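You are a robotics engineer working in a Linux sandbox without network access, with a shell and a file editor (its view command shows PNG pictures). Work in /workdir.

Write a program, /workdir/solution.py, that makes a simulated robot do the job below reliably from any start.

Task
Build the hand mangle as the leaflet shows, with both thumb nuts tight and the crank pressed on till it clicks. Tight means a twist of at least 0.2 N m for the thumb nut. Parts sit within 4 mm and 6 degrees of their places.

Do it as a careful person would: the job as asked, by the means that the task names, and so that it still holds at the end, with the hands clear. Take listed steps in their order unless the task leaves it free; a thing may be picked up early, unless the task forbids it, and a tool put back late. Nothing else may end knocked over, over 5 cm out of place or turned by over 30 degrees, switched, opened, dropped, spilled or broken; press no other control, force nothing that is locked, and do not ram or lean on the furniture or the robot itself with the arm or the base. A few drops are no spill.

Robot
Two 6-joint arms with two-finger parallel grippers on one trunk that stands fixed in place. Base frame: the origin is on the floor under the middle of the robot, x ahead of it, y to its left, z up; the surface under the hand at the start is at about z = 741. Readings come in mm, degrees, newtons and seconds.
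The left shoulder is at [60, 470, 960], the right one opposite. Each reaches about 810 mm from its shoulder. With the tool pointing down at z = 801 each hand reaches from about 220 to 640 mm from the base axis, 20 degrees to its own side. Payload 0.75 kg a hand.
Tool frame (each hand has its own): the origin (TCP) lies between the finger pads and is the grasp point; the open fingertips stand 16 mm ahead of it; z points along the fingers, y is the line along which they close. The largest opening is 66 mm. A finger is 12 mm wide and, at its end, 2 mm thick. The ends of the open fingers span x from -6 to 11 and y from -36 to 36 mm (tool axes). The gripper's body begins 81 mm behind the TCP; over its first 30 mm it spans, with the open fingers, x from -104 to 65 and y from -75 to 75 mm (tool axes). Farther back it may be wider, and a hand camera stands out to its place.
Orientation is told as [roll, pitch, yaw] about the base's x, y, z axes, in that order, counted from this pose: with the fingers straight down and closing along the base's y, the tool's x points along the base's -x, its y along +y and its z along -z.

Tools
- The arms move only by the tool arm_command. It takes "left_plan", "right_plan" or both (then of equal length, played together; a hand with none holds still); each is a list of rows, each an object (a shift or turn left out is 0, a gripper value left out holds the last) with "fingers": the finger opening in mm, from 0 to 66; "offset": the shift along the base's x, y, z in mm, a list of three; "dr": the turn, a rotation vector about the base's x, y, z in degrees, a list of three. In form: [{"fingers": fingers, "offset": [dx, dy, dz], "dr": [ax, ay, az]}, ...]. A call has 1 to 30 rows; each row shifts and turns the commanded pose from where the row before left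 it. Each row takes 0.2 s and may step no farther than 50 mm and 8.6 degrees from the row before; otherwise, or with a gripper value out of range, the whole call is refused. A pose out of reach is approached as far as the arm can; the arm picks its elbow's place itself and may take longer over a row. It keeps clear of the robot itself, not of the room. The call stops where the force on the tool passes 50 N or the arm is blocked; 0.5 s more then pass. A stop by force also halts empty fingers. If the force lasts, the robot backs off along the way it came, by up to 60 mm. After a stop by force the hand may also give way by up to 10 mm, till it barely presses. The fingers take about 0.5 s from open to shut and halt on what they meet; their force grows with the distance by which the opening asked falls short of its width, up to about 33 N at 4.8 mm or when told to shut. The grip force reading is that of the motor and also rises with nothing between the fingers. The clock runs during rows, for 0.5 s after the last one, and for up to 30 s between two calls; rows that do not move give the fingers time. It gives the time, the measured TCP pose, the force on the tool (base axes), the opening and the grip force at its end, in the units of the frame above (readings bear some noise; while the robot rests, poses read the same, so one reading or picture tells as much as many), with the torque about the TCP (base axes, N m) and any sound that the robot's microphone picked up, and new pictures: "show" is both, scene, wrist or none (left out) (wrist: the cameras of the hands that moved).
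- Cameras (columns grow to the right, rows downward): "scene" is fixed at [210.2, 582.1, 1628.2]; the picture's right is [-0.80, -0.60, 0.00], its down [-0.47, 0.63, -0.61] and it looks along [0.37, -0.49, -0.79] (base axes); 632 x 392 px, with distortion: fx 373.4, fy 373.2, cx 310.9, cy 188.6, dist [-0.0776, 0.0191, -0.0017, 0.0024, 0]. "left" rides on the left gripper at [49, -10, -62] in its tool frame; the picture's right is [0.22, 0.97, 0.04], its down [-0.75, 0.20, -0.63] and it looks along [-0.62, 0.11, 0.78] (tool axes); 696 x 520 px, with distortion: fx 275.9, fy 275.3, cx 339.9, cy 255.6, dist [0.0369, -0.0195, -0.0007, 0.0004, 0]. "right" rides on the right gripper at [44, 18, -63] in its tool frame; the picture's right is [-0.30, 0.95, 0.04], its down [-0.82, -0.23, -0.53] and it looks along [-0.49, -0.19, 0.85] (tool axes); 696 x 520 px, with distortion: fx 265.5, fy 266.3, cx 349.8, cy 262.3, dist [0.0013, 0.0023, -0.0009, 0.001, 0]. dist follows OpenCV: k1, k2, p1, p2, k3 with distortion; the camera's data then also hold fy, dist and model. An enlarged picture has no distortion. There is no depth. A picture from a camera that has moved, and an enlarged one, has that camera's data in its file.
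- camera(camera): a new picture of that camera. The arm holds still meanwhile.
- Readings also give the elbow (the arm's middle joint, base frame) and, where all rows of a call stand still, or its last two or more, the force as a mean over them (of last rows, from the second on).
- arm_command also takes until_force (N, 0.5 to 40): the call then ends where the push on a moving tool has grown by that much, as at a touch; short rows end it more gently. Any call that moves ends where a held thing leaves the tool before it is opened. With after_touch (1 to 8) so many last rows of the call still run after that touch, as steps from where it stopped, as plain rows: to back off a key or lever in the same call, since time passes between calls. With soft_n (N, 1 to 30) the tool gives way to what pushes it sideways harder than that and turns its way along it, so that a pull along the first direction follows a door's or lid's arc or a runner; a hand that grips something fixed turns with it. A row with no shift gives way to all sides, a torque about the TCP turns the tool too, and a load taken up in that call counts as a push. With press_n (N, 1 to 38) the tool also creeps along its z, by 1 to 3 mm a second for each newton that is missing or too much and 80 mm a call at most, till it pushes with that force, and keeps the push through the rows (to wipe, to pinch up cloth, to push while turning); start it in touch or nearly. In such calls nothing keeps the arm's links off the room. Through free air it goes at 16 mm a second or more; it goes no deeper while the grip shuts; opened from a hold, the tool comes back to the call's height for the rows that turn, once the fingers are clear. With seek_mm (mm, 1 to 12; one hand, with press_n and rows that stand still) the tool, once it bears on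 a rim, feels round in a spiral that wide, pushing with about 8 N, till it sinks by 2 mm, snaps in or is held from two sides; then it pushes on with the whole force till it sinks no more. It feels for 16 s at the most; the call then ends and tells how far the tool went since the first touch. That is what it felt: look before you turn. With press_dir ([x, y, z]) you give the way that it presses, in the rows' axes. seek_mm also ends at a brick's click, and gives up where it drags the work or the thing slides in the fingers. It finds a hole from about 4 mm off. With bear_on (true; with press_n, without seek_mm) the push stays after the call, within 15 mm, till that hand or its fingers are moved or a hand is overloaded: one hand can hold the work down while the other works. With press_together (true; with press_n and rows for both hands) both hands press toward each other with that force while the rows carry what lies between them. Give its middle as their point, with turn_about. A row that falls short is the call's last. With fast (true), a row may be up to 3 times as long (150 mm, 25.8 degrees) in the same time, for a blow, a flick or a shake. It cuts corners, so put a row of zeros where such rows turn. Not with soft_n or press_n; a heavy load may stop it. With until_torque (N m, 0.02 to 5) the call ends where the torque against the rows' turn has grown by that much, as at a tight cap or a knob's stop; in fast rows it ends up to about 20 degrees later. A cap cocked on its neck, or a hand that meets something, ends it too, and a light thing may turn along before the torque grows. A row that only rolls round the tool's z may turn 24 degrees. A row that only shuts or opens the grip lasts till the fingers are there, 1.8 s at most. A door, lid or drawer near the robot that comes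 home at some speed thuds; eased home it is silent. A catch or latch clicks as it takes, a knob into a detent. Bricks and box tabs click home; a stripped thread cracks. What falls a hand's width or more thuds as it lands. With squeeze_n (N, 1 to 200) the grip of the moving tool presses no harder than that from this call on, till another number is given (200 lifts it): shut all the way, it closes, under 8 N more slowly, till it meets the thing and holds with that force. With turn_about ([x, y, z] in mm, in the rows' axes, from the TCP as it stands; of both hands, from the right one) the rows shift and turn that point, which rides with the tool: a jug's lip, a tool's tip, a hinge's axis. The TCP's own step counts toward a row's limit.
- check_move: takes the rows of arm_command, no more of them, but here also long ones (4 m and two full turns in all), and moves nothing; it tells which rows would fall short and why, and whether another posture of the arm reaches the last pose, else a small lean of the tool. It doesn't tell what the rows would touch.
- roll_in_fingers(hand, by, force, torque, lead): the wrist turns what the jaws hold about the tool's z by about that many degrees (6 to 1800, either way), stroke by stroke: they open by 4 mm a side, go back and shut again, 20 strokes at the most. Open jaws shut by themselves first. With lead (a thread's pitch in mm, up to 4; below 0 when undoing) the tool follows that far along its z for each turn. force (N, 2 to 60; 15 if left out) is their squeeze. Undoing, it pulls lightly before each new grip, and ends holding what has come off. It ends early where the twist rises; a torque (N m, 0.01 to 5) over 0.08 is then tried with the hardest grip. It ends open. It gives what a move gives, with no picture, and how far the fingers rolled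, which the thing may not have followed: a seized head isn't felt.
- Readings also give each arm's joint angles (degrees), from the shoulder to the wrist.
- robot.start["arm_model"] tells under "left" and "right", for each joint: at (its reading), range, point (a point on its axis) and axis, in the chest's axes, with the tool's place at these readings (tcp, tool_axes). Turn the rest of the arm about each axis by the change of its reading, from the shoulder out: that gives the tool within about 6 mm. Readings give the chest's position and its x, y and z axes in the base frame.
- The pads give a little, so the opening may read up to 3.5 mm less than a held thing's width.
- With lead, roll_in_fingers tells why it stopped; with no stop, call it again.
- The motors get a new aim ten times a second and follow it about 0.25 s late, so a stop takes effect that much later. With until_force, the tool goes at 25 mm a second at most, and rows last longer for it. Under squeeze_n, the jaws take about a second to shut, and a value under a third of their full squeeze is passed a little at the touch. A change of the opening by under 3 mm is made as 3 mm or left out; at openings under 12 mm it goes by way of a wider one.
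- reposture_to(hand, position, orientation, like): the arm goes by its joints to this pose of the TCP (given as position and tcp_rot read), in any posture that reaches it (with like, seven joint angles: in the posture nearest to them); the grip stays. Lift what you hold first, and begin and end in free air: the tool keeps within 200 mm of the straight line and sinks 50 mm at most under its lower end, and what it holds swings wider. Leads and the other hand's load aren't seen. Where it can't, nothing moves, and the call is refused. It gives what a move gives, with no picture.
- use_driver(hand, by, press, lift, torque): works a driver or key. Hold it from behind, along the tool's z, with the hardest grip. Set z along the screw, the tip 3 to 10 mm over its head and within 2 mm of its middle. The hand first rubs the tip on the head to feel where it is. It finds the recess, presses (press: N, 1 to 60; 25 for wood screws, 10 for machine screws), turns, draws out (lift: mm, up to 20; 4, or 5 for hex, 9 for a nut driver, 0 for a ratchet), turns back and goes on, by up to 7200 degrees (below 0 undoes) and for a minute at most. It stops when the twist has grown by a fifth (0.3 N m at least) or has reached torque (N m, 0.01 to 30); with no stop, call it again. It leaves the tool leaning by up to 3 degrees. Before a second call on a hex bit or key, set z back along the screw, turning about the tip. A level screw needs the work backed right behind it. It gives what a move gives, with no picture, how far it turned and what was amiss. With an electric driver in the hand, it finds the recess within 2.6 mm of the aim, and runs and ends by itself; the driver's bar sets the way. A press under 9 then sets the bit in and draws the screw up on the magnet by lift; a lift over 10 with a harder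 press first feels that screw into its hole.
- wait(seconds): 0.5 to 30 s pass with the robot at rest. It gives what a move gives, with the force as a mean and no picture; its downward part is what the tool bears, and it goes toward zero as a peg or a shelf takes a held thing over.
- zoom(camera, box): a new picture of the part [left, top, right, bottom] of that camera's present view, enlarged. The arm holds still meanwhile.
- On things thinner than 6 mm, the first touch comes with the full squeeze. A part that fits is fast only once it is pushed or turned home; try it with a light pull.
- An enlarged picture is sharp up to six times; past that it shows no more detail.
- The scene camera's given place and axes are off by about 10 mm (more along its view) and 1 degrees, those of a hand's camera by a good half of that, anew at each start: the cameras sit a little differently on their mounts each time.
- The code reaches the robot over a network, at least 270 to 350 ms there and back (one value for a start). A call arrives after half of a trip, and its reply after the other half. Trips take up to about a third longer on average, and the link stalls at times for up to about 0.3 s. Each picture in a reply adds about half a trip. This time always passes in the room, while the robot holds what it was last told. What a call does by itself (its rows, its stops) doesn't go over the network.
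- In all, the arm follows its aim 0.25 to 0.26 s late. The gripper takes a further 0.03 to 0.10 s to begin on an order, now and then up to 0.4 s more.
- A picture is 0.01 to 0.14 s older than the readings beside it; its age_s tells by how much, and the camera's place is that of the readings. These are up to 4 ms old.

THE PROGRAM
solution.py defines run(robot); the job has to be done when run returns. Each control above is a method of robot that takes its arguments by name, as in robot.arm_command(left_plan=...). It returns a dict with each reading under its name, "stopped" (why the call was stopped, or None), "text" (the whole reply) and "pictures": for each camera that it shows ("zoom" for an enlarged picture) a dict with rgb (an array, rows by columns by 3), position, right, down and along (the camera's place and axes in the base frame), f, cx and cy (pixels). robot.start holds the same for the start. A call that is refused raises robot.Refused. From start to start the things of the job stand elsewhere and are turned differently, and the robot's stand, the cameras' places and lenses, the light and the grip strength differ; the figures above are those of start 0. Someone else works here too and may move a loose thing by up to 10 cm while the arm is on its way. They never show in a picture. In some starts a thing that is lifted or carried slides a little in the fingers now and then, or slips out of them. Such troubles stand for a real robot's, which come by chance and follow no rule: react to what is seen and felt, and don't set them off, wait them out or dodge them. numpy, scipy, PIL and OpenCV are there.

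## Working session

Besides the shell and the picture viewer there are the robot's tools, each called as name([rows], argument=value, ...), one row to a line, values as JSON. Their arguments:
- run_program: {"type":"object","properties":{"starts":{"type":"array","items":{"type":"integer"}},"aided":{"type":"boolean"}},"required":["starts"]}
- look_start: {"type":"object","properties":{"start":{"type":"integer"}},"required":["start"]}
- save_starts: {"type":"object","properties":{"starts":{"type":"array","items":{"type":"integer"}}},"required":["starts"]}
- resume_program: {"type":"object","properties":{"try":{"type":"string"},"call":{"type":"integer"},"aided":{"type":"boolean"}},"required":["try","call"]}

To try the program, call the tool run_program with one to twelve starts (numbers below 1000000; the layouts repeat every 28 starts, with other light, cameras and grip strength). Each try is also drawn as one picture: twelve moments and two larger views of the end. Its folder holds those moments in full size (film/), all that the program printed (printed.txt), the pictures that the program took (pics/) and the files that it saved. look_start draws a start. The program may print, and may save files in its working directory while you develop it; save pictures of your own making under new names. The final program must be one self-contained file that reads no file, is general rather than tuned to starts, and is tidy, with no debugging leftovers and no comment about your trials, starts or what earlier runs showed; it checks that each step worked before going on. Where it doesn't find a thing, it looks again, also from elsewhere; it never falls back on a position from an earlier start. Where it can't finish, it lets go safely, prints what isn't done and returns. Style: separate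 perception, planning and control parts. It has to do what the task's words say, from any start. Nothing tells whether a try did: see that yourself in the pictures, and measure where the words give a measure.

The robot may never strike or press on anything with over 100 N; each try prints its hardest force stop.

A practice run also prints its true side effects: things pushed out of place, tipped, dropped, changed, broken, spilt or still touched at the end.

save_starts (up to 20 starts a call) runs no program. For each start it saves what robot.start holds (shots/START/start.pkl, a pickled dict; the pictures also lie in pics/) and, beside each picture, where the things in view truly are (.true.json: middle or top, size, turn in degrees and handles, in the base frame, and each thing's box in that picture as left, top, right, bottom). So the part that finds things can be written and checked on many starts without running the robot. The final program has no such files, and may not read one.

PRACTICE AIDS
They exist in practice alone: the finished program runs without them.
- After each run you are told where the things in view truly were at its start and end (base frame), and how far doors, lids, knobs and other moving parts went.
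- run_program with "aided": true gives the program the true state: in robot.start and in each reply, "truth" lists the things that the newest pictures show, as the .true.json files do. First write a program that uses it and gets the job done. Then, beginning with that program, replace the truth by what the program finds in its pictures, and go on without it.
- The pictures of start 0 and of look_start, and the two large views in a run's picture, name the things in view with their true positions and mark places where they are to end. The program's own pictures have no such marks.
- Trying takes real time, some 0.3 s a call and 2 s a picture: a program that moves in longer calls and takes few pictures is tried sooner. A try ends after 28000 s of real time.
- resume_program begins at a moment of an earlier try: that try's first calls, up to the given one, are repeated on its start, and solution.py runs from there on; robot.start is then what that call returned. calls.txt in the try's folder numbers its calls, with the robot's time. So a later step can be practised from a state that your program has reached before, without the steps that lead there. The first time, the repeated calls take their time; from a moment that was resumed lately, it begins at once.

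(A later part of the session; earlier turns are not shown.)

```bash
cd /workdir; ls -la . src dev runs; wc -l src/*.py dev/*.py
```

```text
.:
total 9980
drwxr-xr-x  8 agent agent    4096 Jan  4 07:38 .
drwxr-xr-x 22 root  root     4096 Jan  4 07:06 ..
drwxr-xr-x  2 agent agent    4096 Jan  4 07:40 dev
-rw-r--r--  1 agent agent 3645420 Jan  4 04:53 leaf.png
-rw-r--r--  1 agent agent 3219983 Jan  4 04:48 m1.png
-rw-r--r--  1 agent agent 3292589 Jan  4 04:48 m2.png
-rw-r--r--  1 agent agent     816 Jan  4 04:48 mont.py
drwxr-xr-x  2 agent agent    4096 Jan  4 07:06 pics
drwxr-xr-x 39 agent agent    4096 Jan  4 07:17 runs
drwxr-xr-x 22 agent agent    4096 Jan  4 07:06 shots
-rw-r--r--  1 agent agent   19616 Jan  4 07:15 solution.py
drwxr-xr-x  2 agent agent    4096 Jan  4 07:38 src
drwxr-xr-x  3 agent agent    4096 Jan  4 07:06 start0

dev:
total 3272
drwxr-xr-x 2 agent agent   4096 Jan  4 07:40 .
drwxr-xr-x 8 agent agent   4096 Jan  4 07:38 ..
-rw-r--r-- 1 agent agent   2402 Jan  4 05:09 armfit.py
-rw-r--r-- 1 agent agent    817 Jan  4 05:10 armlib.py
-rw-r--r-- 1 agent agent   2609 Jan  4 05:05 ba0.py
-rw-r--r-- 1 agent agent   5883 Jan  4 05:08 base.pkl
-rw-r--r-- 1 agent agent   3446 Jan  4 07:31 boards.pkl
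-rw-r--r-- 1 agent agent    708 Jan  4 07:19 cal0.py
-rw-r--r-- 1 agent agent    781 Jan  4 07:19 cal1.py
-rw-r--r-- 1 agent agent   3396 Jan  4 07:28 cal2.py
-rw-r--r-- 1 agent agent   3557 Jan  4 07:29 cal_0.pkl
-rw-r--r-- 1 agent agent   3557 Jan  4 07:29 cal_1.pkl
-rw-r--r-- 1 agent agent   3557 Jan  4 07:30 cal_13.pkl
-rw-r--r-- 1 agent agent   3557 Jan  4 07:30 cal_15.pkl
-rw-r--r-- 1 agent agent   3557 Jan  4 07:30 cal_18.pkl
-rw-r--r-- 1 agent agent   3557 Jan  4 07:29 cal_2.pkl
-rw-r--r-- 1 agent agent   3557 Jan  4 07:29 cal_3.pkl
-rw-r--r-- 1 agent agent   3557 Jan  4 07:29 cal_5.pkl
-rw-r--r-- 1 agent agent   3557 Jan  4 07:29 cal_6.pkl
-rw-r--r-- 1 agent agent   3557 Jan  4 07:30 cal_8.pkl
-rw-r--r-- 1 agent agent   1264 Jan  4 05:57 crank.py
-rw-r--r-- 1 agent agent    467 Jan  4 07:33 det0.py
-rw-r--r-- 1 agent agent   2261 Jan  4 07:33 det1.py
-rw-r--r-- 1 agent agent    741 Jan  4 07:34 det2.py
-rw-r--r-- 1 agent agent    684 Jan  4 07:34 det3.py
-rw-r--r-- 1 agent agent  21106 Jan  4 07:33 det_0.pkl
-rw-r--r-- 1 agent agent  21106 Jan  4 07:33 det_1.pkl
-rw-r--r-- 1 agent agent  21106 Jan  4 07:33 det_13.pkl
-rw-r--r-- 1 agent agent  21106 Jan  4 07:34 det_15.pkl
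-rw-r--r-- 1 agent agent  21106 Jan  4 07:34 det_18.pkl
-rw-r--r-- 1 agent agent  21106 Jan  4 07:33 det_2.pkl
-rw-r--r-- 1 agent agent  21106 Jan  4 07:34 det_3.pkl
-rw-r--r-- 1 agent agent  21106 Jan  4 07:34 det_5.pkl
-rw-r--r-- 1 agent agent  21106 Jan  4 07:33 det_6.pkl
-rw-r--r-- 1 agent agent  21106 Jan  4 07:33 det_8.pkl
-rw-r--r-- 1 agent agent   1761 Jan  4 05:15 fing0.py
-rw-r--r-- 1 agent agent   2109 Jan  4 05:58 fit2.py
-rw-r--r-- 1 agent agent   2244 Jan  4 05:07 fitbase.py
-rw-r--r-- 1 agent agent   3813 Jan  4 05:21 fitparts.py
-rw-r--r-- 1 agent agent    366 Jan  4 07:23 fm0.py
-rw-r--r-- 1 agent agent   1724 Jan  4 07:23 fm1.py
-rw-r--r-- 1 agent agent   2049 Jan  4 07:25 fm2.py
-rw-r--r-- 1 agent agent   1366 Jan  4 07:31 fx0.py
-rw-r--r-- 1 agent agent    688 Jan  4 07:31 fx1.py
-rw-r--r-- 1 agent agent   2259 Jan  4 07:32 fx2.py
-rw-r--r-- 1 agent agent    964 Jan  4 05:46 hand.py
-rw-r--r-- 1 agent agent   1294 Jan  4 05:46 hand2.py
-rw-r--r-- 1 agent agent   1414 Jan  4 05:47 hand3.py
-rw-r--r-- 1 agent agent    714 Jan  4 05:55 jit.py
-rw-r--r-- 1 agent agent    939 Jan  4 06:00 kp.py
-rw-r--r-- 1 agent agent   1325 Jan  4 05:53 lag.py
-rw-r--r-- 1 agent agent    728 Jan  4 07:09 layouts.py
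-rw-r--r-- 1 agent agent   3384 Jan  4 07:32 lib.py
-rw-r--r-- 1 agent agent   7361 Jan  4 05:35 mini.py
-rw-r--r-- 1 agent agent   2976 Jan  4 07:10 pick_survey.py
-rw-r--r-- 1 agent agent   1843 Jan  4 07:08 plot.py
-rw-r--r-- 1 agent agent   2175 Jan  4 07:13 run_survey.py
-rw-r--r-- 1 agent agent 289994 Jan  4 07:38 scene_0.pkl
-rw-r--r-- 1 agent agent 289983 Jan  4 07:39 scene_1.pkl
-rw-r--r-- 1 agent agent 289994 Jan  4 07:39 scene_13.pkl
-rw-r--r-- 1 agent agent 272195 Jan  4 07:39 scene_15.pkl
-rw-r--r-- 1 agent agent 254963 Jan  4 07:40 scene_18.pkl
-rw-r--r-- 1 agent agent 308367 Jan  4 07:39 scene_2.pkl
-rw-r--r-- 1 agent agent 254968 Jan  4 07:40 scene_3.pkl
-rw-r--r-- 1 agent agent 308367 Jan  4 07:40 scene_5.pkl
-rw-r--r-- 1 agent agent 289994 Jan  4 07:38 scene_6.pkl
-rw-r--r-- 1 agent agent 272195 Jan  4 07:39 scene_8.pkl
-rw-r--r-- 1 agent agent   1266 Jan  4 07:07 servo_t.py
-rw-r--r-- 1 agent agent   1152 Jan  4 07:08 servo_t2.py
-rw-r--r-- 1 agent agent   1516 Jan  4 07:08 servo_t3.py
-rw-r--r-- 1 agent agent   1520 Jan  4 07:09 servo_t4.py
-rw-r--r-- 1 agent agent   2409 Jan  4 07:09 servo_t5.py
-rw-r--r-- 1 agent agent    352 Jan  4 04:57 show.py
-rw-r--r-- 1 agent agent   1533 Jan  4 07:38 st.py
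-rw-r--r-- 1 agent agent    641 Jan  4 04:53 stitch.py
-rw-r--r-- 1 agent agent   2265 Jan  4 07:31 sv.py
-rw-r--r-- 1 agent agent    653 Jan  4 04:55 t1.py
-rw-r--r-- 1 agent agent   1321 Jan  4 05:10 t2.py
-rw-r--r-- 1 agent agent    434 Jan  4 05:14 t3.py
-rw-r--r-- 1 agent agent    282 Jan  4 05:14 t4.py

runs:
total 156
drwxr-xr-x 39 agent agent 4096 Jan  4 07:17 .
drwxr-xr-x  8 agent agent 4096 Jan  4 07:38 ..
drwxr-xr-x  3 agent agent 4096 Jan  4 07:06 002_start0
drwxr-xr-x  3 agent agent 4096 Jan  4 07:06 003_start0
drwxr-xr-x  2 agent agent 4096 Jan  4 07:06 004_start0
drwxr-xr-x  2 agent agent 4096 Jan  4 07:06 005_start0
drwxr-xr-x  2 agent agent 4096 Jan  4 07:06 006_start0
drwxr-xr-x  2 agent agent 4096 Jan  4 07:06 007_start0
drwxr-xr-x  2 agent agent 4096 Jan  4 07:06 008_start0
drwxr-xr-x  2 agent agent 4096 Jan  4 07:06 009_start0
drwxr-xr-x  2 agent agent 4096 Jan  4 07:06 010_start0
drwxr-xr-x  2 agent agent 4096 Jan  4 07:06 011_start0
drwxr-xr-x  2 agent agent 4096 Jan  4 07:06 012_start0
drwxr-xr-x  2 agent agent 4096 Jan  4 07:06 012_start1
drwxr-xr-x  2 agent agent 4096 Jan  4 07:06 012_start2
drwxr-xr-x  2 agent agent 4096 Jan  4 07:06 012_start3
drwxr-xr-x  2 agent agent 4096 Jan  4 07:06 013_start0
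drwxr-xr-x  4 agent agent 4096 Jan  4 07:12 014_start0
drwxr-xr-x  4 agent agent 4096 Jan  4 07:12 014_start1
drwxr-xr-x  4 agent agent 4096 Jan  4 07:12 014_start11
drwxr-xr-x  4 agent agent 4096 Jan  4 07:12 014_start13
drwxr-xr-x  4 agent agent 4096 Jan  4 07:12 014_start15
drwxr-xr-x  4 agent agent 4096 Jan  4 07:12 014_start18
drwxr-xr-x  4 agent agent 4096 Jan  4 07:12 014_start2
drwxr-xr-x  4 agent agent 4096 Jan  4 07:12 014_start3
drwxr-xr-x  4 agent agent 4096 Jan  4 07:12 014_start4
drwxr-xr-x  4 agent agent 4096 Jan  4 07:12 014_start5
drwxr-xr-x  4 agent agent 4096 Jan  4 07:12 014_start6
drwxr-xr-x  4 agent agent 4096 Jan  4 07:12 014_start8
drwxr-xr-x  4 agent agent 4096 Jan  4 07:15 015_start0
drwxr-xr-x  4 agent agent 4096 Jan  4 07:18 016_start1
drwxr-xr-x  4 agent agent 4096 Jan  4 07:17 016_start13
drwxr-xr-x  4 agent agent 4096 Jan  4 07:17 016_start15
drwxr-xr-x  4 agent agent 4096 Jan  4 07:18 016_start18
drwxr-xr-x  4 agent agent 4096 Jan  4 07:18 016_start2
drwxr-xr-x  4 agent agent 4096 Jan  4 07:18 016_start3
drwxr-xr-x  4 agent agent 4096 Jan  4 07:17 016_start5
drwxr-xr-x  4 agent agent 4096 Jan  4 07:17 016_start6
drwxr-xr-x  4 agent agent 4096 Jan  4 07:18 016_start8

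src:
total 88
drwxr-xr-x 2 agent agent  4096 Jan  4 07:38 .
drwxr-xr-x 8 agent agent  4096 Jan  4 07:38 ..
-rw-r--r-- 1 agent agent  8070 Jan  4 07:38 a_geom.py
-rw-r--r-- 1 agent agent  6256 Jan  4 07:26 b1_robot.py
-rw-r--r-- 1 agent agent 11960 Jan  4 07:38 b2_parts.py
-rw-r--r-- 1 agent agent 13494 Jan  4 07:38 c_vision.py
-rw-r--r-- 1 agent agent  4499 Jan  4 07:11 d_estimate.py
-rw-r--r-- 1 agent agent  3983 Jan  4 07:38 e2_hand.py
-rw-r--r-- 1 agent agent  6254 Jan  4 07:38 e3_scene.py
-rw-r--r-- 1 agent agent  6253 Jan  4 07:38 e_detect.py
-rw-r--r-- 1 agent agent  4148 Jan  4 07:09 g1_servo.py
   239 src/a_geom.py
   131 src/b1_robot.py
   246 src/b2_parts.py
   258 src/c_vision.py
   106 src/d_estimate.py
    91 src/e2_hand.py
   119 src/e3_scene.py
   102 src/e_detect.py
    81 src/g1_servo.py
    36 dev/armfit.py
    14 dev/armlib.py
    30 dev/ba0.py
    12 dev/cal0.py
    13 dev/cal1.py
    56 dev/cal2.py
    23 dev/crank.py
    11 dev/det0.py
    34 dev/det1.py
    10 dev/det2.py
    12 dev/det3.py
    28 dev/fing0.py
    26 dev/fit2.py
    37 dev/fitbase.py
    66 dev/fitparts.py
    10 dev/fm0.py
    31 dev/fm1.py
    40 dev/fm2.py
    26 dev/fx0.py
    15 dev/fx1.py
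    35 dev/fx2.py
    18 dev/hand.py
    25 dev/hand2.py
    21 dev/hand3.py
    15 dev/jit.py
    16 dev/kp.py
    22 dev/lag.py
    12 dev/layouts.py
    66 dev/lib.py
   134 dev/mini.py
    42 dev/pick_survey.py
    25 dev/plot.py
    28 dev/run_survey.py
    27 dev/servo_t.py
    21 dev/servo_t2.py
    25 dev/servo_t3.py
    23 dev/servo_t4.py
    33 dev/servo_t5.py
     6 dev/show.py
    26 dev/st.py
    15 dev/stitch.py
    39 dev/sv.py
     9 dev/t1.py
    22 dev/t2.py
     7 dev/t3.py
     7 dev/t4.py
  2622 total
```

```bash
cd /workdir; cat src/a_geom.py src/b1_robot.py
```

```text
import itertools
from dataclasses import dataclass, field
from functools import cached_property

import cv2
import numpy as np
from scipy.linalg import block_diag
from scipy.spatial import ConvexHull
from scipy.spatial.transform import Rotation


class Trouble(Exception):
    """A step didn't work as planned."""


# =============================================================================
# Geometry (mm and radians; a pose is a 4 x 4 matrix)
# =============================================================================

DEG = np.pi / 180
X, Y, Z = np.eye(3)
norm = np.linalg.norm


def unit(v):
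    v = np.asarray(v, float)
    return v / np.maximum(norm(v, axis=-1, keepdims=True), 1e-12)


def wrap(angle, period=2 * np.pi):
    return (angle + period / 2) % period - period / 2


def pose(position=(0, 0, 0), rotation=None):
    T = np.eye(4)
    T[:3, 3] = position
    if rotation is not None:
        T[:3, :3] = rotation
    return T


def shift(x=0.0, y=0.0, z=0.0):
    return pose((x, y, z))


def rotation_matrix(vector):
    return cv2.Rodrigues(np.asarray(vector, float))[0]


def rotation_vector(matrix):
    return Rotation.from_matrix(matrix[:3, :3]).as_rotvec()


def turn(axis, angle, about=(0, 0, 0)):
    R = rotation_matrix(np.asarray(axis) * angle)
    return pose(about - R @ about, R)


def inverse(T):
    return pose(-T[:3, :3].T @ T[:3, 3], T[:3, :3].T)


def apply(T, points):
    return np.asarray(points, float) @ T[:3, :3].T + T[:3, 3]


def upright(x, y, z, yaw=0.0):
    return shift(x, y, z) @ turn(Z, yaw)


def yaw_of(T):
    return np.arctan2(T[1, 0] - T[0, 1], T[0, 0] + T[1, 1])


def angle_between(a, b):
    return np.arccos(np.clip(unit(a) @ unit(b), -1, 1))


def moved(T, twist, pivot):
    """T after a shift twist[:3] and a turn twist[3:] about the pivot."""
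    R = rotation_matrix(twist[3:])
    return pose(pivot - R @ pivot + twist[:3], R) @ T


def twist_between(A, B, pivot):
    """The twist about the pivot that moves pose A to pose B."""
    D = B @ inverse(A)
    return np.r_[apply(D, pivot) - pivot, rotation_vector(D)]


def blend(A, B, share):
    return moved(A, share * twist_between(A, B, A[:3, 3]), A[:3, 3])


def across(axis):
    """Two unit vectors at right angles to the axis and to each other."""
    u = unit(np.cross(axis, X if abs(axis[0]) < 0.7 else Y))
    return u, np.cross(axis, u)


def corners(low, high):
    return np.array(list(itertools.product(*zip(low, high))), float)


class Solid:
    """A convex body, kept as its vertices and its bounding planes."""

    def __init__(self, vertices, planes=None):
        self.vertices = np.asarray(vertices, float)
        if planes is None:
            planes = np.unique(ConvexHull(self.vertices).equations.round(5), axis=0)
        self.planes = planes

    def placed(self, T):
        normals = self.planes[:, :3] @ T[:3, :3].T
        return Solid(apply(T, self.vertices), np.c_[normals, self.planes[:, 3] - normals @ T[:3, 3]])

    @cached_property
    def ball(self):
        """The centre and radius of a ball round it."""
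        centre = self.vertices.mean(0)
        return centre, norm(self.vertices - centre, axis=1).max()

    def distance(self, points):
        """A lower bound of each point's distance; below zero inside."""
        return (points @ self.planes[:, :3].T + self.planes[:, 3]).max(-1)

    def hides(self, points, eye, margin):
        """Which points lie behind the body, grown by the margin, as seen from the eye."""
        start = points @ self.planes[:, :3].T + self.planes[:, 3] - margin
        slope = (eye - points) @ self.planes[:, :3].T
        crossing = -start / np.where(np.abs(slope) < 1e-9, 1e-9, slope)
        enter = np.where(slope < 0, crossing, 0).max(1)
        leave = np.where(slope >= 0, crossing, 1).min(1)
        return np.maximum(enter, 0) < np.minimum(leave, 1)


class Shape:
    """A thing's convex bodies, and the edges that a picture of it shows."""

    SPACING = 0.8

    def __init__(self):
        self.solids, self.lines, self.rounds = [], [], []

    def path(self, points, weight=1.0, closed=False):
        points = np.asarray(points, float)
        if closed:
            points = np.r_[points, points[:1]]
            self.lines.append((a, b, weight))
        return self

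    def rectangle(self, centre, half_x, half_y, weight=1.0):
        steps = [(-half_x, -half_y, 0), (half_x, -half_y, 0), (half_x, half_y, 0), (-half_x, half_y, 0)]
        return self.path(np.add(centre, steps), weight, closed=True)

    def circle(self, centre, axis, radius, weight=1.0):
        u, v = across(axis)
        angles = np.arange(32)[:, None] * np.pi / 16
        return self.path(centre + radius * (np.cos(angles) * u + np.sin(angles) * v), weight, closed=True)

    def body(self, vertices):
        self.solids.append(Solid(vertices))
        return self

    def block(self, low, high):
        return self.body(corners(low, high))

    def box(self, low, high, top=1.0, sides=1.0, foot=1.0):
        middle, half = np.add(low, high) / 2, np.subtract(high, low) / 2
        self.rectangle(middle + half * Z, half[0], half[1], top)
        self.rectangle(middle - half * Z, half[0], half[1], foot)
        for x, y in itertools.product(*zip(low[:2], high[:2])):
            self.path([(x, y, low[2]), (x, y, high[2])], sides)
        return self.block(low, high)

    def rod(self, a, b, radius, end_radius=None, sides=1.0, ends=(1.0, 1.0), solid=True):
        a, b = np.asarray(a, float), np.asarray(b, float)
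        radii = (radius, radius if end_radius is None else end_radius)
        axis = unit(b - a)
        self.rounds.append((a, b, *radii, sides))
        for centre, r, weight in zip((a, b), radii, ends):
            self.circle(centre, axis, r, weight)
        if solid:
            u, v = across(axis)
            angles = np.arange(12)[:, None] * np.pi / 6
            rim = np.cos(angles) * u + np.sin(angles) * v
            self.body(np.r_[a + radii[0] * rim, b + radii[1] * rim])
        return self

    @classmethod
    def _sample(cls, lines):
        rows = [np.zeros((0, 7))]
        for a, b, weight in lines:
            if weight > 0:
                n = max(1, round(norm(b - a) / cls.SPACING))
                share = (np.arange(n)[:, None] + 0.5) / n
                rows.append(np.c_[a + share * (b - a), np.tile(np.r_[unit(b - a), weight], (n, 1))])
        return np.concatenate(rows)

    @cached_property
    def _fixed_samples(self):
        return self._sample(self.lines)

    @cached_property
    def vertices(self):
        return np.concatenate([solid.vertices for solid in self.solids])

    @cached_property
    def middle(self):
        return (self.vertices.min(0) + self.vertices.max(0)) / 2

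    @cached_property
    def radius(self):
        return norm(self.vertices - self.middle, axis=1).max()

    @cached_property
    def core(self):
        """Points spread through the first two bodies."""
        rng = np.random.default_rng(0)
        return np.concatenate([rng.dirichlet(np.full(len(s.vertices), 2.5 / len(s.vertices)), count) @ s.vertices
                               for s, count in zip(self.solids, (30, 15))])

    def edges(self, eye):
        """Rows of point, direction and weight, with the outlines of round bodies as seen from the eye."""
        outlines = []
        for a, b, radius_a, radius_b, weight in self.rounds:
            axis = unit(b - a)
            toward = eye - a - (eye - a) @ axis * axis
            cosine = (radius_a + (radius_b - radius_a) * ((eye - a) @ axis) / norm(b - a)) / max(norm(toward), 1e-6)
            if abs(cosine) < 0.95:
                for side in (-1, 1):
                    out = cosine * unit(toward) + side * np.sqrt(1 - cosine ** 2) * np.cross(axis, unit(toward))
                    outlines.append((a + radius_a * out, b + radius_b * out, weight))
        return np.r_[self._fixed_samples, self._sample(outlines)]

    def placed(self, T):
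        return [solid.placed(T) for solid in self.solids]
# =============================================================================
# Model of the robot
# =============================================================================

DOWNWARD = np.diag([-1.0, 1.0, -1.0])
WIDEST = 66.0
FINGERTIP = 16.0
PAD_MIDDLE = 3.0


def spins(axis, angles):
    """Rotation matrices about the axis numbered 0, 1 or 2, for an array of angles."""
    i, j = (axis + 1) % 3, (axis + 2) % 3
    R = np.zeros(np.shape(angles) + (3, 3))
    R[..., axis, axis] = 1
    R[..., i, i] = R[..., j, j] = np.cos(angles)
    R[..., j, i] = np.sin(angles)
    R[..., i, j] = -R[..., j, i]
    return R


class Linkage:
    """An arm's kinematics, with the elbow up and the wrist bent one way; all methods take arrays of postures."""

    UPPER_ARM = np.array([59.5, 0.0, 300.0])
    FOREARM = 300.0
    HAND = 199.75
    LOW = np.array([-130, -95, 21, -165, 9, -168]) * DEG
    HIGH = np.array([130, 68, 160, 165, 121, 168]) * DEG
    SPARE = np.array([5, 4, 11, 8, 7, 7]) * DEG

    def __init__(self, shoulder):
        self.shoulder = np.asarray(shoulder, float)

    def chain(self, q):
        """The joints' axes, a point on each axis, and the tool's pose."""
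        waist = spins(2, q[..., 0])
        elbow = self.shoulder + waist @ spins(1, q[..., 1]) @ self.UPPER_ARM
        forearm = waist @ spins(1, q[..., 1] + q[..., 2]) @ spins(2, q[..., 3])
        wrist = elbow + self.FOREARM * forearm[..., 2]
        tool = np.zeros(q.shape[:-1] + (4, 4))
        tool[..., :3, :3] = forearm @ spins(1, q[..., 4]) @ spins(2, q[..., 5])
        tool[..., :3, 3] = wrist + self.HAND * tool[..., :3, 2]
        tool[..., 3, 3] = 1
        shoulder = np.broadcast_to(self.shoulder, elbow.shape)
        axes = [waist[..., 2], waist[..., 1], waist[..., 1], forearm[..., 2], forearm[..., 1], tool[..., :3, 2]]
        return np.stack(axes, -2), np.stack([shoulder, shoulder, elbow, wrist, wrist, wrist], -2), tool

    def tool(self, q):
        return self.chain(q)[2]

    def jacobian(self, q, pivot):
        axes, points, _ = self.chain(q)
        return np.c_[np.cross(axes, pivot - points), axes].T

    def joints(self, tool):
        """The posture for a tool pose; out of reach the elbow comes out straight, which is beyond its limit."""
        wrist = tool[..., :3, 3] - self.HAND * tool[..., :3, 2] - self.shoulder
        upper, crook = norm(self.UPPER_ARM), np.arctan2(self.UPPER_ARM[0], self.UPPER_ARM[2])
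        cosine = ((wrist ** 2).sum(-1) - upper ** 2 - self.FOREARM ** 2) / (2 * upper * self.FOREARM)
        bend = np.arccos(np.clip(cosine, -1, 1))
        waist = np.arctan2(wrist[..., 1], wrist[..., 0])
        lean = (np.arctan2(norm(wrist[..., :2], axis=-1), wrist[..., 2])
                - np.arctan2(self.FOREARM * np.sin(bend), upper + self.FOREARM * np.cos(bend)))
        R = spins(1, -lean - bend) @ spins(2, -waist) @ tool[..., :3, :3]
        return np.stack([waist, lean - crook, bend + crook, np.arctan2(R[..., 1, 2], R[..., 0, 2]),
                         np.arccos(np.clip(R[..., 2, 2], -1, 1)), np.arctan2(R[..., 2, 1], -R[..., 2, 0])], -1)

    @classmethod
    def slack(cls, q):
        """Above 0 a posture can be taken; above 1 it leaves room for corrections."""
        return (np.minimum(q - cls.LOW, cls.HIGH - q) / cls.SPARE).min(-1)


class Gripper:
    """The hand's bulk in its tool frame: balls for clearance, solids for what it hides from a camera."""

    def __init__(self, camera):
        self.lens = camera[:3, 3]
        eye = self.lens - 9 * camera[:3, 2]
        body = [(*eye, 17), (eye[0] + 2, 0.7 * eye[1], -88, 14), (35, 0.3 * eye[1], -95, 15)]
        body += [(x, y, -93, 15) for y in np.arange(-63, 64, 18) for x in np.array([-1, 1]) * (19 - abs(y) / 4.2)]
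        body += [(x, y, -118, 22) for x in (-40, -65, -90) for y in (-8, 8)]
        body += [(0, 0, z, 34) for z in range(-125, -216, -30)]
        self.body = np.array(body, float)
        finger = []
        for depth in (1.2, 4.5, 8.5, 13, 19, 26, 35, 46, 59, 73, 87):
            low, high, inner, outer = self._section(depth)
            radius = (outer - inner) / 2
            count = int(np.ceil((high - low - 2 * radius) / max(1.3 * radius, 3.5))) + 1
            finger += [(x, inner + radius, FINGERTIP - depth, radius)
                       for x in np.linspace(low + 0.8 * radius, high - 0.8 * radius, count)]
        self.finger = np.array(finger)

    @staticmethod
    def _section(depth):
        """A finger's extent in x, and its inner and outer face, at some depth behind its tip."""
        depth = min(depth, 70)
        return -2.5 - 0.31 * depth, 9 + 0.33 * depth, 0.05 * depth, 2.2 + 0.36 * depth

    def balls(self, opening):
        """Rows of centre and radius; the fingers' come first."""
        finger = self.finger + (0, opening / 2, 0, 0)
        return np.r_[finger, finger * (1, -1, 1, 1), self.body]

    def fingers(self, opening, margin):
        solids = []
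        for side in (-1, 1):
            points = []
            for depth in (-margin, 70, 97):
                low, high, inner, outer = self._section(depth)
                points += [(x, side * (y + opening / 2), FINGERTIP - depth)
                           for x in (low - margin, high + margin) for y in (inner - margin / 2, outer + margin)]
            solids.append(Solid(points))
        return solids

    @staticmethod
    def outline(opening):
        """The edges of the fingers that the hand's camera sees against the room."""
        edge = np.array([(12.7, 12.4, -24), (7.7, 2.3, 0), (7.7, 0, 0), (-2, 0, 0), (-18.1, 4.4, -45)]) + (0, opening / 2, FINGERTIP)
        return Shape().path(edge).path(edge * (1, -1, 1))

    def solids(self, opening):
        boxes = [((-30, -77, -106), (30, 77, -80)), ((-110, -25, -138), (0, 25, -98)),
                 ((-35, -35, -230), (35, 35, -100)), (self.lens - (12, 18, 36), self.lens + (24, 18, 8))]
        return self.fingers(opening, 2.0) + [Solid(corners(*box)) for box in boxes]


def leaning(x, y, z, bearing, tilt, roll=0):
    """A tool pose with the fingers tilted from straight down toward a bearing (degrees)."""
    return shift(x, y, z) @ turn(Z, bearing * DEG) @ turn(Y, -tilt * DEG) @ pose(rotation=DOWNWARD) @ turn(Z, roll * DEG)
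```

```bash
cd /workdir; cat src/b2_parts.py
```

```text
# =============================================================================
# Model of the mangle
#
# The base's frame has x to the right and y to the back, as seen from the feed
# side, and its origin in the middle of its underside.
# =============================================================================

POST_X, POST_Y, POST_TOP, AXLE_Y = 117.0, 33.0, 209.0, 5.0
BOARD, PEG = 6.0, 14.0


def base_shape():
    shape = Shape().block((-149.5, -64.5, 1), (149.5, 64.5, 11.5))
    for side in (-1, 1):
        shape.rod((-146, side * 62.5, 9.5), (146, side * 62.5, 9.5), 2.5, sides=0.6, ends=(0, 0), solid=False)
        shape.rod((side * 147.5, -61, 9.5), (side * 147.5, 61, 9.5), 2.5, sides=0.6, ends=(0, 0), solid=False)
        pedestal, pillar, rib = side * POST_X, side * 55, AXLE_Y + side * 31.5
        shape.box((pedestal - 16.85, -14.8, 12), (pedestal + 16.85, 52.7, 44))
        shape.rectangle((pedestal, POST_Y, 44), 7.3, 7.3, 2)
        shape.block((pillar - 7.5, -58.3, 12), (pillar + 7.5, -41.7, 84))
        for x, y in itertools.product((pillar - 6, pillar + 6), (-56.8, -43.2)):
            shape.rod((x, y, 14), (x, y, 82), 2, sides=0.5, ends=(0, 0), solid=False)
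        shape.rod((pillar, -50, 84), (pillar, -50, 95), 4, ends=(0.5, 0)).circle((pillar, -50, 97), Z, 2.8, 2)
        shape.box((side * 78.5 - 1.5, -14, 12), (side * 78.5 + 1.5, 26, 17), 0.4, 0, 0.4)
        shape.box((-30, rib - 1.5, 12), (30, rib + 1.5, 17), 0.4, 0, 0.4)
    return shape


def pan_shape():
    def rim(half_x, half_y, radius, z):
        return [(sx * (half_x - radius) + radius * np.cos(angle), sy * (half_y - radius) + radius * np.sin(angle), z)
                for k, (sx, sy) in enumerate([(1, 1), (-1, 1), (-1, -1), (1, -1)])
                for angle in (k + np.arange(4) / 3) * np.pi / 2]

    shape = Shape().path(rim(75, 28, 4, 19.5), closed=True).path(rim(73.7, 26.7, 2.7, 19.5), 0.5, closed=True)
    shape.path(rim(74.5, 27.5, 4, 1), closed=True).block((-73, -26, 0), (73, 26, 1.5))
    for side in (-1, 1):
        shape.block((-72, side * 27 - 0.8, 1), (72, side * 27 + 0.8, 19))
        shape.block((side * 74 - 0.8, -25, 1), (side * 74 + 0.8, 25, 19))
    return shape


def post_shape():
    shape = Shape().box((-7, -7, 1.5), (7, 7, 171.5)).rectangle((0, 0, 0), 5.2, 5.2, 0.5).rectangle((0, 0, 175), 5, 5, 0.5)
    return shape.block((-5.2, -5.2, 0), (5.2, 5.2, 175)).rod((0, 0, 175), (0, 0, 195), 3.7, ends=(0, 1))


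def bearing_shape(height, grooves):
    """The origin is under the square hole; grooves names the faces that have one by their heights."""
    shape, groove, radius = Shape(), AXLE_Y - POST_Y, 6.35
    shape.block((-15, -46, 0), (15, groove - radius, height)).block((-15, groove + radius, 0), (15, 18, height))
    shape.block((-15, -46, radius * (0 in grooves)), (15, 18, height - radius * (height in grooves)))
    for z, inward in ((0, 1), (height, -1)):
        shape.rectangle((0, 0, z), 7.75, 7.75, 2)
        spans = [(-46, groove - radius), (groove + radius, 18)] if z in grooves else [(-46, 18)]
        for near, far in spans:
            shape.rectangle((0, (near + far) / 2, z), 15, (far - near) / 2)
        for x in (-15, 15):
            arc = [(x, groove + radius * np.cos(a), z + inward * radius * np.sin(a)) for a in np.linspace(0, np.pi, 9)]
            shape.path(arc, z in grooves)
    for x, y in itertools.product((-15, 15), (-46, 18)):
        shape.path([(x, y, 0), (x, y, height)])
    return shape


def roller_shape(right_end):
    shape = Shape().rod((-84.5, 0, 0), (84.5, 0, 0), 22, sides=0.6)
    for side, end in ((-1, 134), (1, right_end)):
        shape.rod((side * 84.5, 0, 0), (side * 100, 0, 0), 9)
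        shape.rod((side * 100, 0, 0), (side * (end - 1), 0, 0), 6, sides=1.5, ends=(0.5, 1.5))
    return shape


def spring_shape():
    shape = Shape().rod((0, 0, 1), (0, 0, 27), 14, sides=0.7)
    return shape.circle((0, 0, 27.5), Z, 11.5).circle((0, 0, 0.5), Z, 11.5).block((-1, -1, 0), (1, 1, 28))


def bar_shape():
    shape = Shape().box((-135, -14, 0), (135, 14, 14))
    for x, z in itertools.product((-POST_X, POST_X), (0, 14)):
        shape.rectangle((x, 0, z), 8, 8, 2)
    return shape


def shelf_shape():
    shape = Shape().box((-70, -24, 0), (70, 24, 15))
    for x, z in itertools.product((-55, 55), (0, 15)):
        shape.circle((x, 0, z), Z, 4.85, 2)
    return shape


def washer_shape():
    shape = Shape().rod((0, 0, 0.5), (0, 0, 3.5), 13).block((-1, -1, 0), (1, 1, 4))
    return shape.circle((0, 0, 3.7), Z, 4.7).circle((0, 0, 0.3), Z, 4.7)


def nut_shape():
    shape = Shape().rod((0, 0, 5), (0, 0, 18), 13.4, ends=(0.7, 1)).rod((0, 0, 0), (0, 0, 5), 9, ends=(0.7, 0))
    return shape.circle((0, 0, 18), Z, 4.1, 1.5).circle((0, 0, 0), Z, 4.1, 1.5)


def crank_shape():
    """The origin is in the mouth of the socket, x runs along the hub, and the arm hangs down."""
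    shape = Shape().rod((0, 0, 0), (21.7, 0, 0), 12).box((14.7, -6.6, -65), (21.2, 6.6, -10), top=0)
    shape.rod((21.2, 0, -57.5), (50, 0, -57.5), 7, 9.7, ends=(1, 0))
    return shape.rod((50, 0, -57.5), (66.2, 0, -57.5), 9.7, 7.2, ends=(0, 1))


def left_board_shape():
    return Shape().box((-140, -165, 0), (140, 165, BOARD), sides=0, foot=0.5)


def right_board_shape():
    shape = Shape().box((-130, -165, 0), (130, 165, BOARD), 0.6, 0, 0.3).box((88, 118, BOARD), (102, 142, 20))
    for x in (-100, -35):
        shape.box((x - 16, 114, BOARD), (x + 16, 146, 32))
    for x in (30, 95):
        shape.rod((x, -75, BOARD), (x, -75, PEG), 6, sides=0, ends=(0, 0))
    return shape


def leaflet_shape():
    sheet = [(-210, 0, 0), (210, 0, 0), (210, 128, 271), (-210, 128, 271)]
    return Shape().path(sheet, closed=True).body(sheet + [(-210, 200, 0), (210, 200, 0)])


def table_shape():
    return Shape().path([(-598, 500, 0), (-598, 0, 0), (598, 0, 0), (598, 500, 0)]).block((-598, 0, -100), (598, 700, 0))


@dataclass
class Pinch:
    """A way to hold a part: the fingers close along the axis, their tips some depth beyond the point."""
    point: tuple
    axis: np.ndarray
    width: float
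    depth: float
    cost: float = 0.0


@dataclass(eq=False)
class Kind:
    """What is known of a kind of thing.

    colour is its brightness, red against green, and blue against green: logarithms, with the base's paint as zero.
    downs are the directions that can point down as it rests, the usual one first.
    mark is the piece that tells it from a look-alike.
    """
    name: str
    shape: Shape
    colour: tuple = None
    mass: float = 0.0
    downs: tuple = (-Z,)
    symmetries: tuple = (np.eye(4),)
    pinches: tuple = ()
    mark: Shape = None

    def rest(self, down):
        """The pose in which it rests over the origin."""
        T = pose(rotation=Rotation.align_vectors([-Z], [unit(down)])[0].as_matrix())
        points = apply(T, self.shape.vertices)
        return shift(*-(points.min(0) + points.max(0))[:2] / 2, -points[:, 2].min()) @ T

    def span(self, down):
        """The turn after which it looks the same, resting that way."""
        return 2 * np.pi / sum(angle_between(S[:3, :3] @ down, down) < 0.01 for S in self.symmetries)

    @cached_property
    def grips(self):
        """A pinch for each family of grips, and the tool's pose in the part's frame by family and symmetry."""
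        pinches, poses = [], []
        for pinch, side, angle in itertools.product(self.pinches, (1, -1), np.arange(0, 360, 7.5) * DEG):
            u, v = across(pinch.axis)
            ahead = np.cos(angle) * u + np.sin(angle) * v
            axes = np.c_[np.cross(side * pinch.axis, ahead), side * pinch.axis, ahead]
            pinches.append(pinch)
            poses.append(pose(pinch.point, axes) @ shift(-PAD_MIDDLE, 0, pinch.depth - FINGERTIP))
        return pinches, np.array(self.symmetries) @ np.array(poses)[:, None]


def repeats(axis, count, flip=None, height=0.0):
    """The symmetries of a thing that repeats round an axis, and may also be turned over about another at some height."""
    turns = [turn(axis, 2 * np.pi * k / count) for k in range(count)]
    return turns if flip is None else turns + [T @ turn(flip, np.pi, height * Z) for T in turns]


def bearing_kind(name, height, grooves, colour):
    pinches = [Pinch((0, -33, height / 2), X, 30, 9), Pinch((0, -38, height / 2), X, 30, 7, 0.5),
               Pinch((0, -14, height / 2), X, 30, 9, 0.5), Pinch((0, -14, height / 2), Z, height, 6, 2)]
    return Kind(name, bearing_shape(height, grooves), colour, 0.001 * height, (-Z, Z, X, -X, Y, -Y),
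                repeats(Z, 1, Y if len(grooves) == 2 else None, height / 2), pinches)


TABLE = Kind('table', table_shape())
LEAFLET = Kind('leaflet', leaflet_shape())
LEFT_BOARD = Kind('left board', left_board_shape(), symmetries=repeats(Z, 2))
RIGHT_BOARD = Kind('right board', right_board_shape())
FLOORS = (TABLE, LEFT_BOARD, RIGHT_BOARD)
BASE = Kind('base', base_shape(), (0, 0, 0))
PAN = Kind('drip pan', pan_shape(), (-0.15, 0.29, 0.02), 0.05, (-Z, Z, Y), repeats(Z, 2),
           [Pinch((x, 0, 14), Y, 56, 4, x / 60) for x in (0, 30, 55)] + [Pinch((74.3, 0, 13), X, 1.4, 4, 1.5)])
POST = Kind('square post', post_shape(), (-0.2, 0.38, -0.14), 0.1, (-Z, X), repeats(Z, 4),
            [Pinch((0, 0, z), X, 14, 8, cost) for z, cost in ((160, 0.5), (130, 0.2), (100, 0))])
BEECH = bearing_kind('beech bearing', 33, (33,), (0.05, 0.46, -0.27))
RED = bearing_kind('red bearing', 44, (0, 44), (-0.55, 1.02, -0.07))
BLACK = bearing_kind('black bearing', 23, (0,), (-0.55, 0.27, 0.08))
LONG_ROLLER = Kind('long axle roller', roller_shape(162), (0.5, 0.28, 0), 0.25, (-Z,), repeats(X, 24),
                   [Pinch((x, 0, 0), Y, 44, 10, abs(x) / 8) for x in (-15, 0, 15)],
                   Shape().rod((138, 0, 0), (161, 0, 0), 6, ends=(0, 1)))
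SHORT_ROLLER = Kind('short axle roller', roller_shape(134), (0.5, 0.28, 0), 0.25, (-Z,), repeats(X, 24, Z),
                    [Pinch((x, 0, 0), Y, 44, 10, x / 8) for x in (0, 15)])
SPRING = Kind('pressure spring', spring_shape(), (-0.17, 0.3, 0.06), 0.02, (-Z, X), repeats(Z, 24, X, 14),
              [Pinch((0, 0, 14), X, 28, 7)])
BAR = Kind('top bar', bar_shape(), (-0.15, -0.02, -0.01), 0.1, (-Z, Y), repeats(Z, 2, X, 7),
           [Pinch((x, 0, 7), Y, 28, 3, x / 25) for x in (0, 25, 50)] + [Pinch((0, 0, 7), Z, 14, 7, 1)])
WASHER = Kind('washer', washer_shape(), (0.3, 0.42, -0.75), 0.01, (-Z,), repeats(Z, 24, X, 2),
              [Pinch((0, 0, 2), X, 26, 3), Pinch((0, 0, 2), X, 26, 1, 1.5)])
NUT = Kind('thumb nut', nut_shape(), (-0.5, 0.27, 0.09), 0.02, (-Z, Z, X), repeats(Z, 24),
           [Pinch((0, 0, 12), X, 27, 5)])
SHELF = Kind('feed shelf', shelf_shape(), (0.3, 0.41, -0.23), 0.06, (-Z, Y), repeats(Z, 2, X, 7.5),
             [Pinch((x, 0, 7.5), Y, 48, 3, x / 40) for x in (0, 25, 50)] + [Pinch((0, 12, 7.5), Z, 15, 7, 1)])
CRANK = Kind('crank', crank_shape(), (-0.25, 0.05, 0), 0.04, ((-0.03, -1, -0.07), (-0.03, 1, -0.07), (-0.96, 0, -0.27)),
             pinches=[Pinch((18, 0, -28), X, 6.5, 5)])


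@dataclass(eq=False)
class Seat:
    """Where a part goes on the base, and the shift that would take it just clear of there."""
    kind: Kind
    place: np.ndarray
    way: np.ndarray


def seats():
    """The seats in the leaflet's order."""
    def pair(kind, z):
        return [Seat(kind, shift(x, POST_Y, z), (POST_TOP - z) * Z) for x in (-POST_X, POST_X)]

    return [Seat(PAN, shift(0, AXLE_Y, 12), 5 * Z),
            *(Seat(POST, shift(x, POST_Y, POST_TOP - 195), (239 - POST_TOP) * Z) for x in (-POST_X, POST_X)),
            *pair(BEECH, 44), Seat(LONG_ROLLER, shift(0, AXLE_Y, 77), 9 * Z),
            *pair(RED, 77), Seat(SHORT_ROLLER, shift(0, AXLE_Y, 121), 9 * Z),
            *pair(BLACK, 121), *pair(SPRING, 144), Seat(BAR, shift(0, POST_Y, 172), (POST_TOP - 172) * Z),
            *pair(WASHER, 186), *pair(NUT, 190), Seat(SHELF, shift(0, -50, 84), 13 * Z),
            Seat(CRANK, shift(149.5, AXLE_Y, 77), 13 * X)]
```

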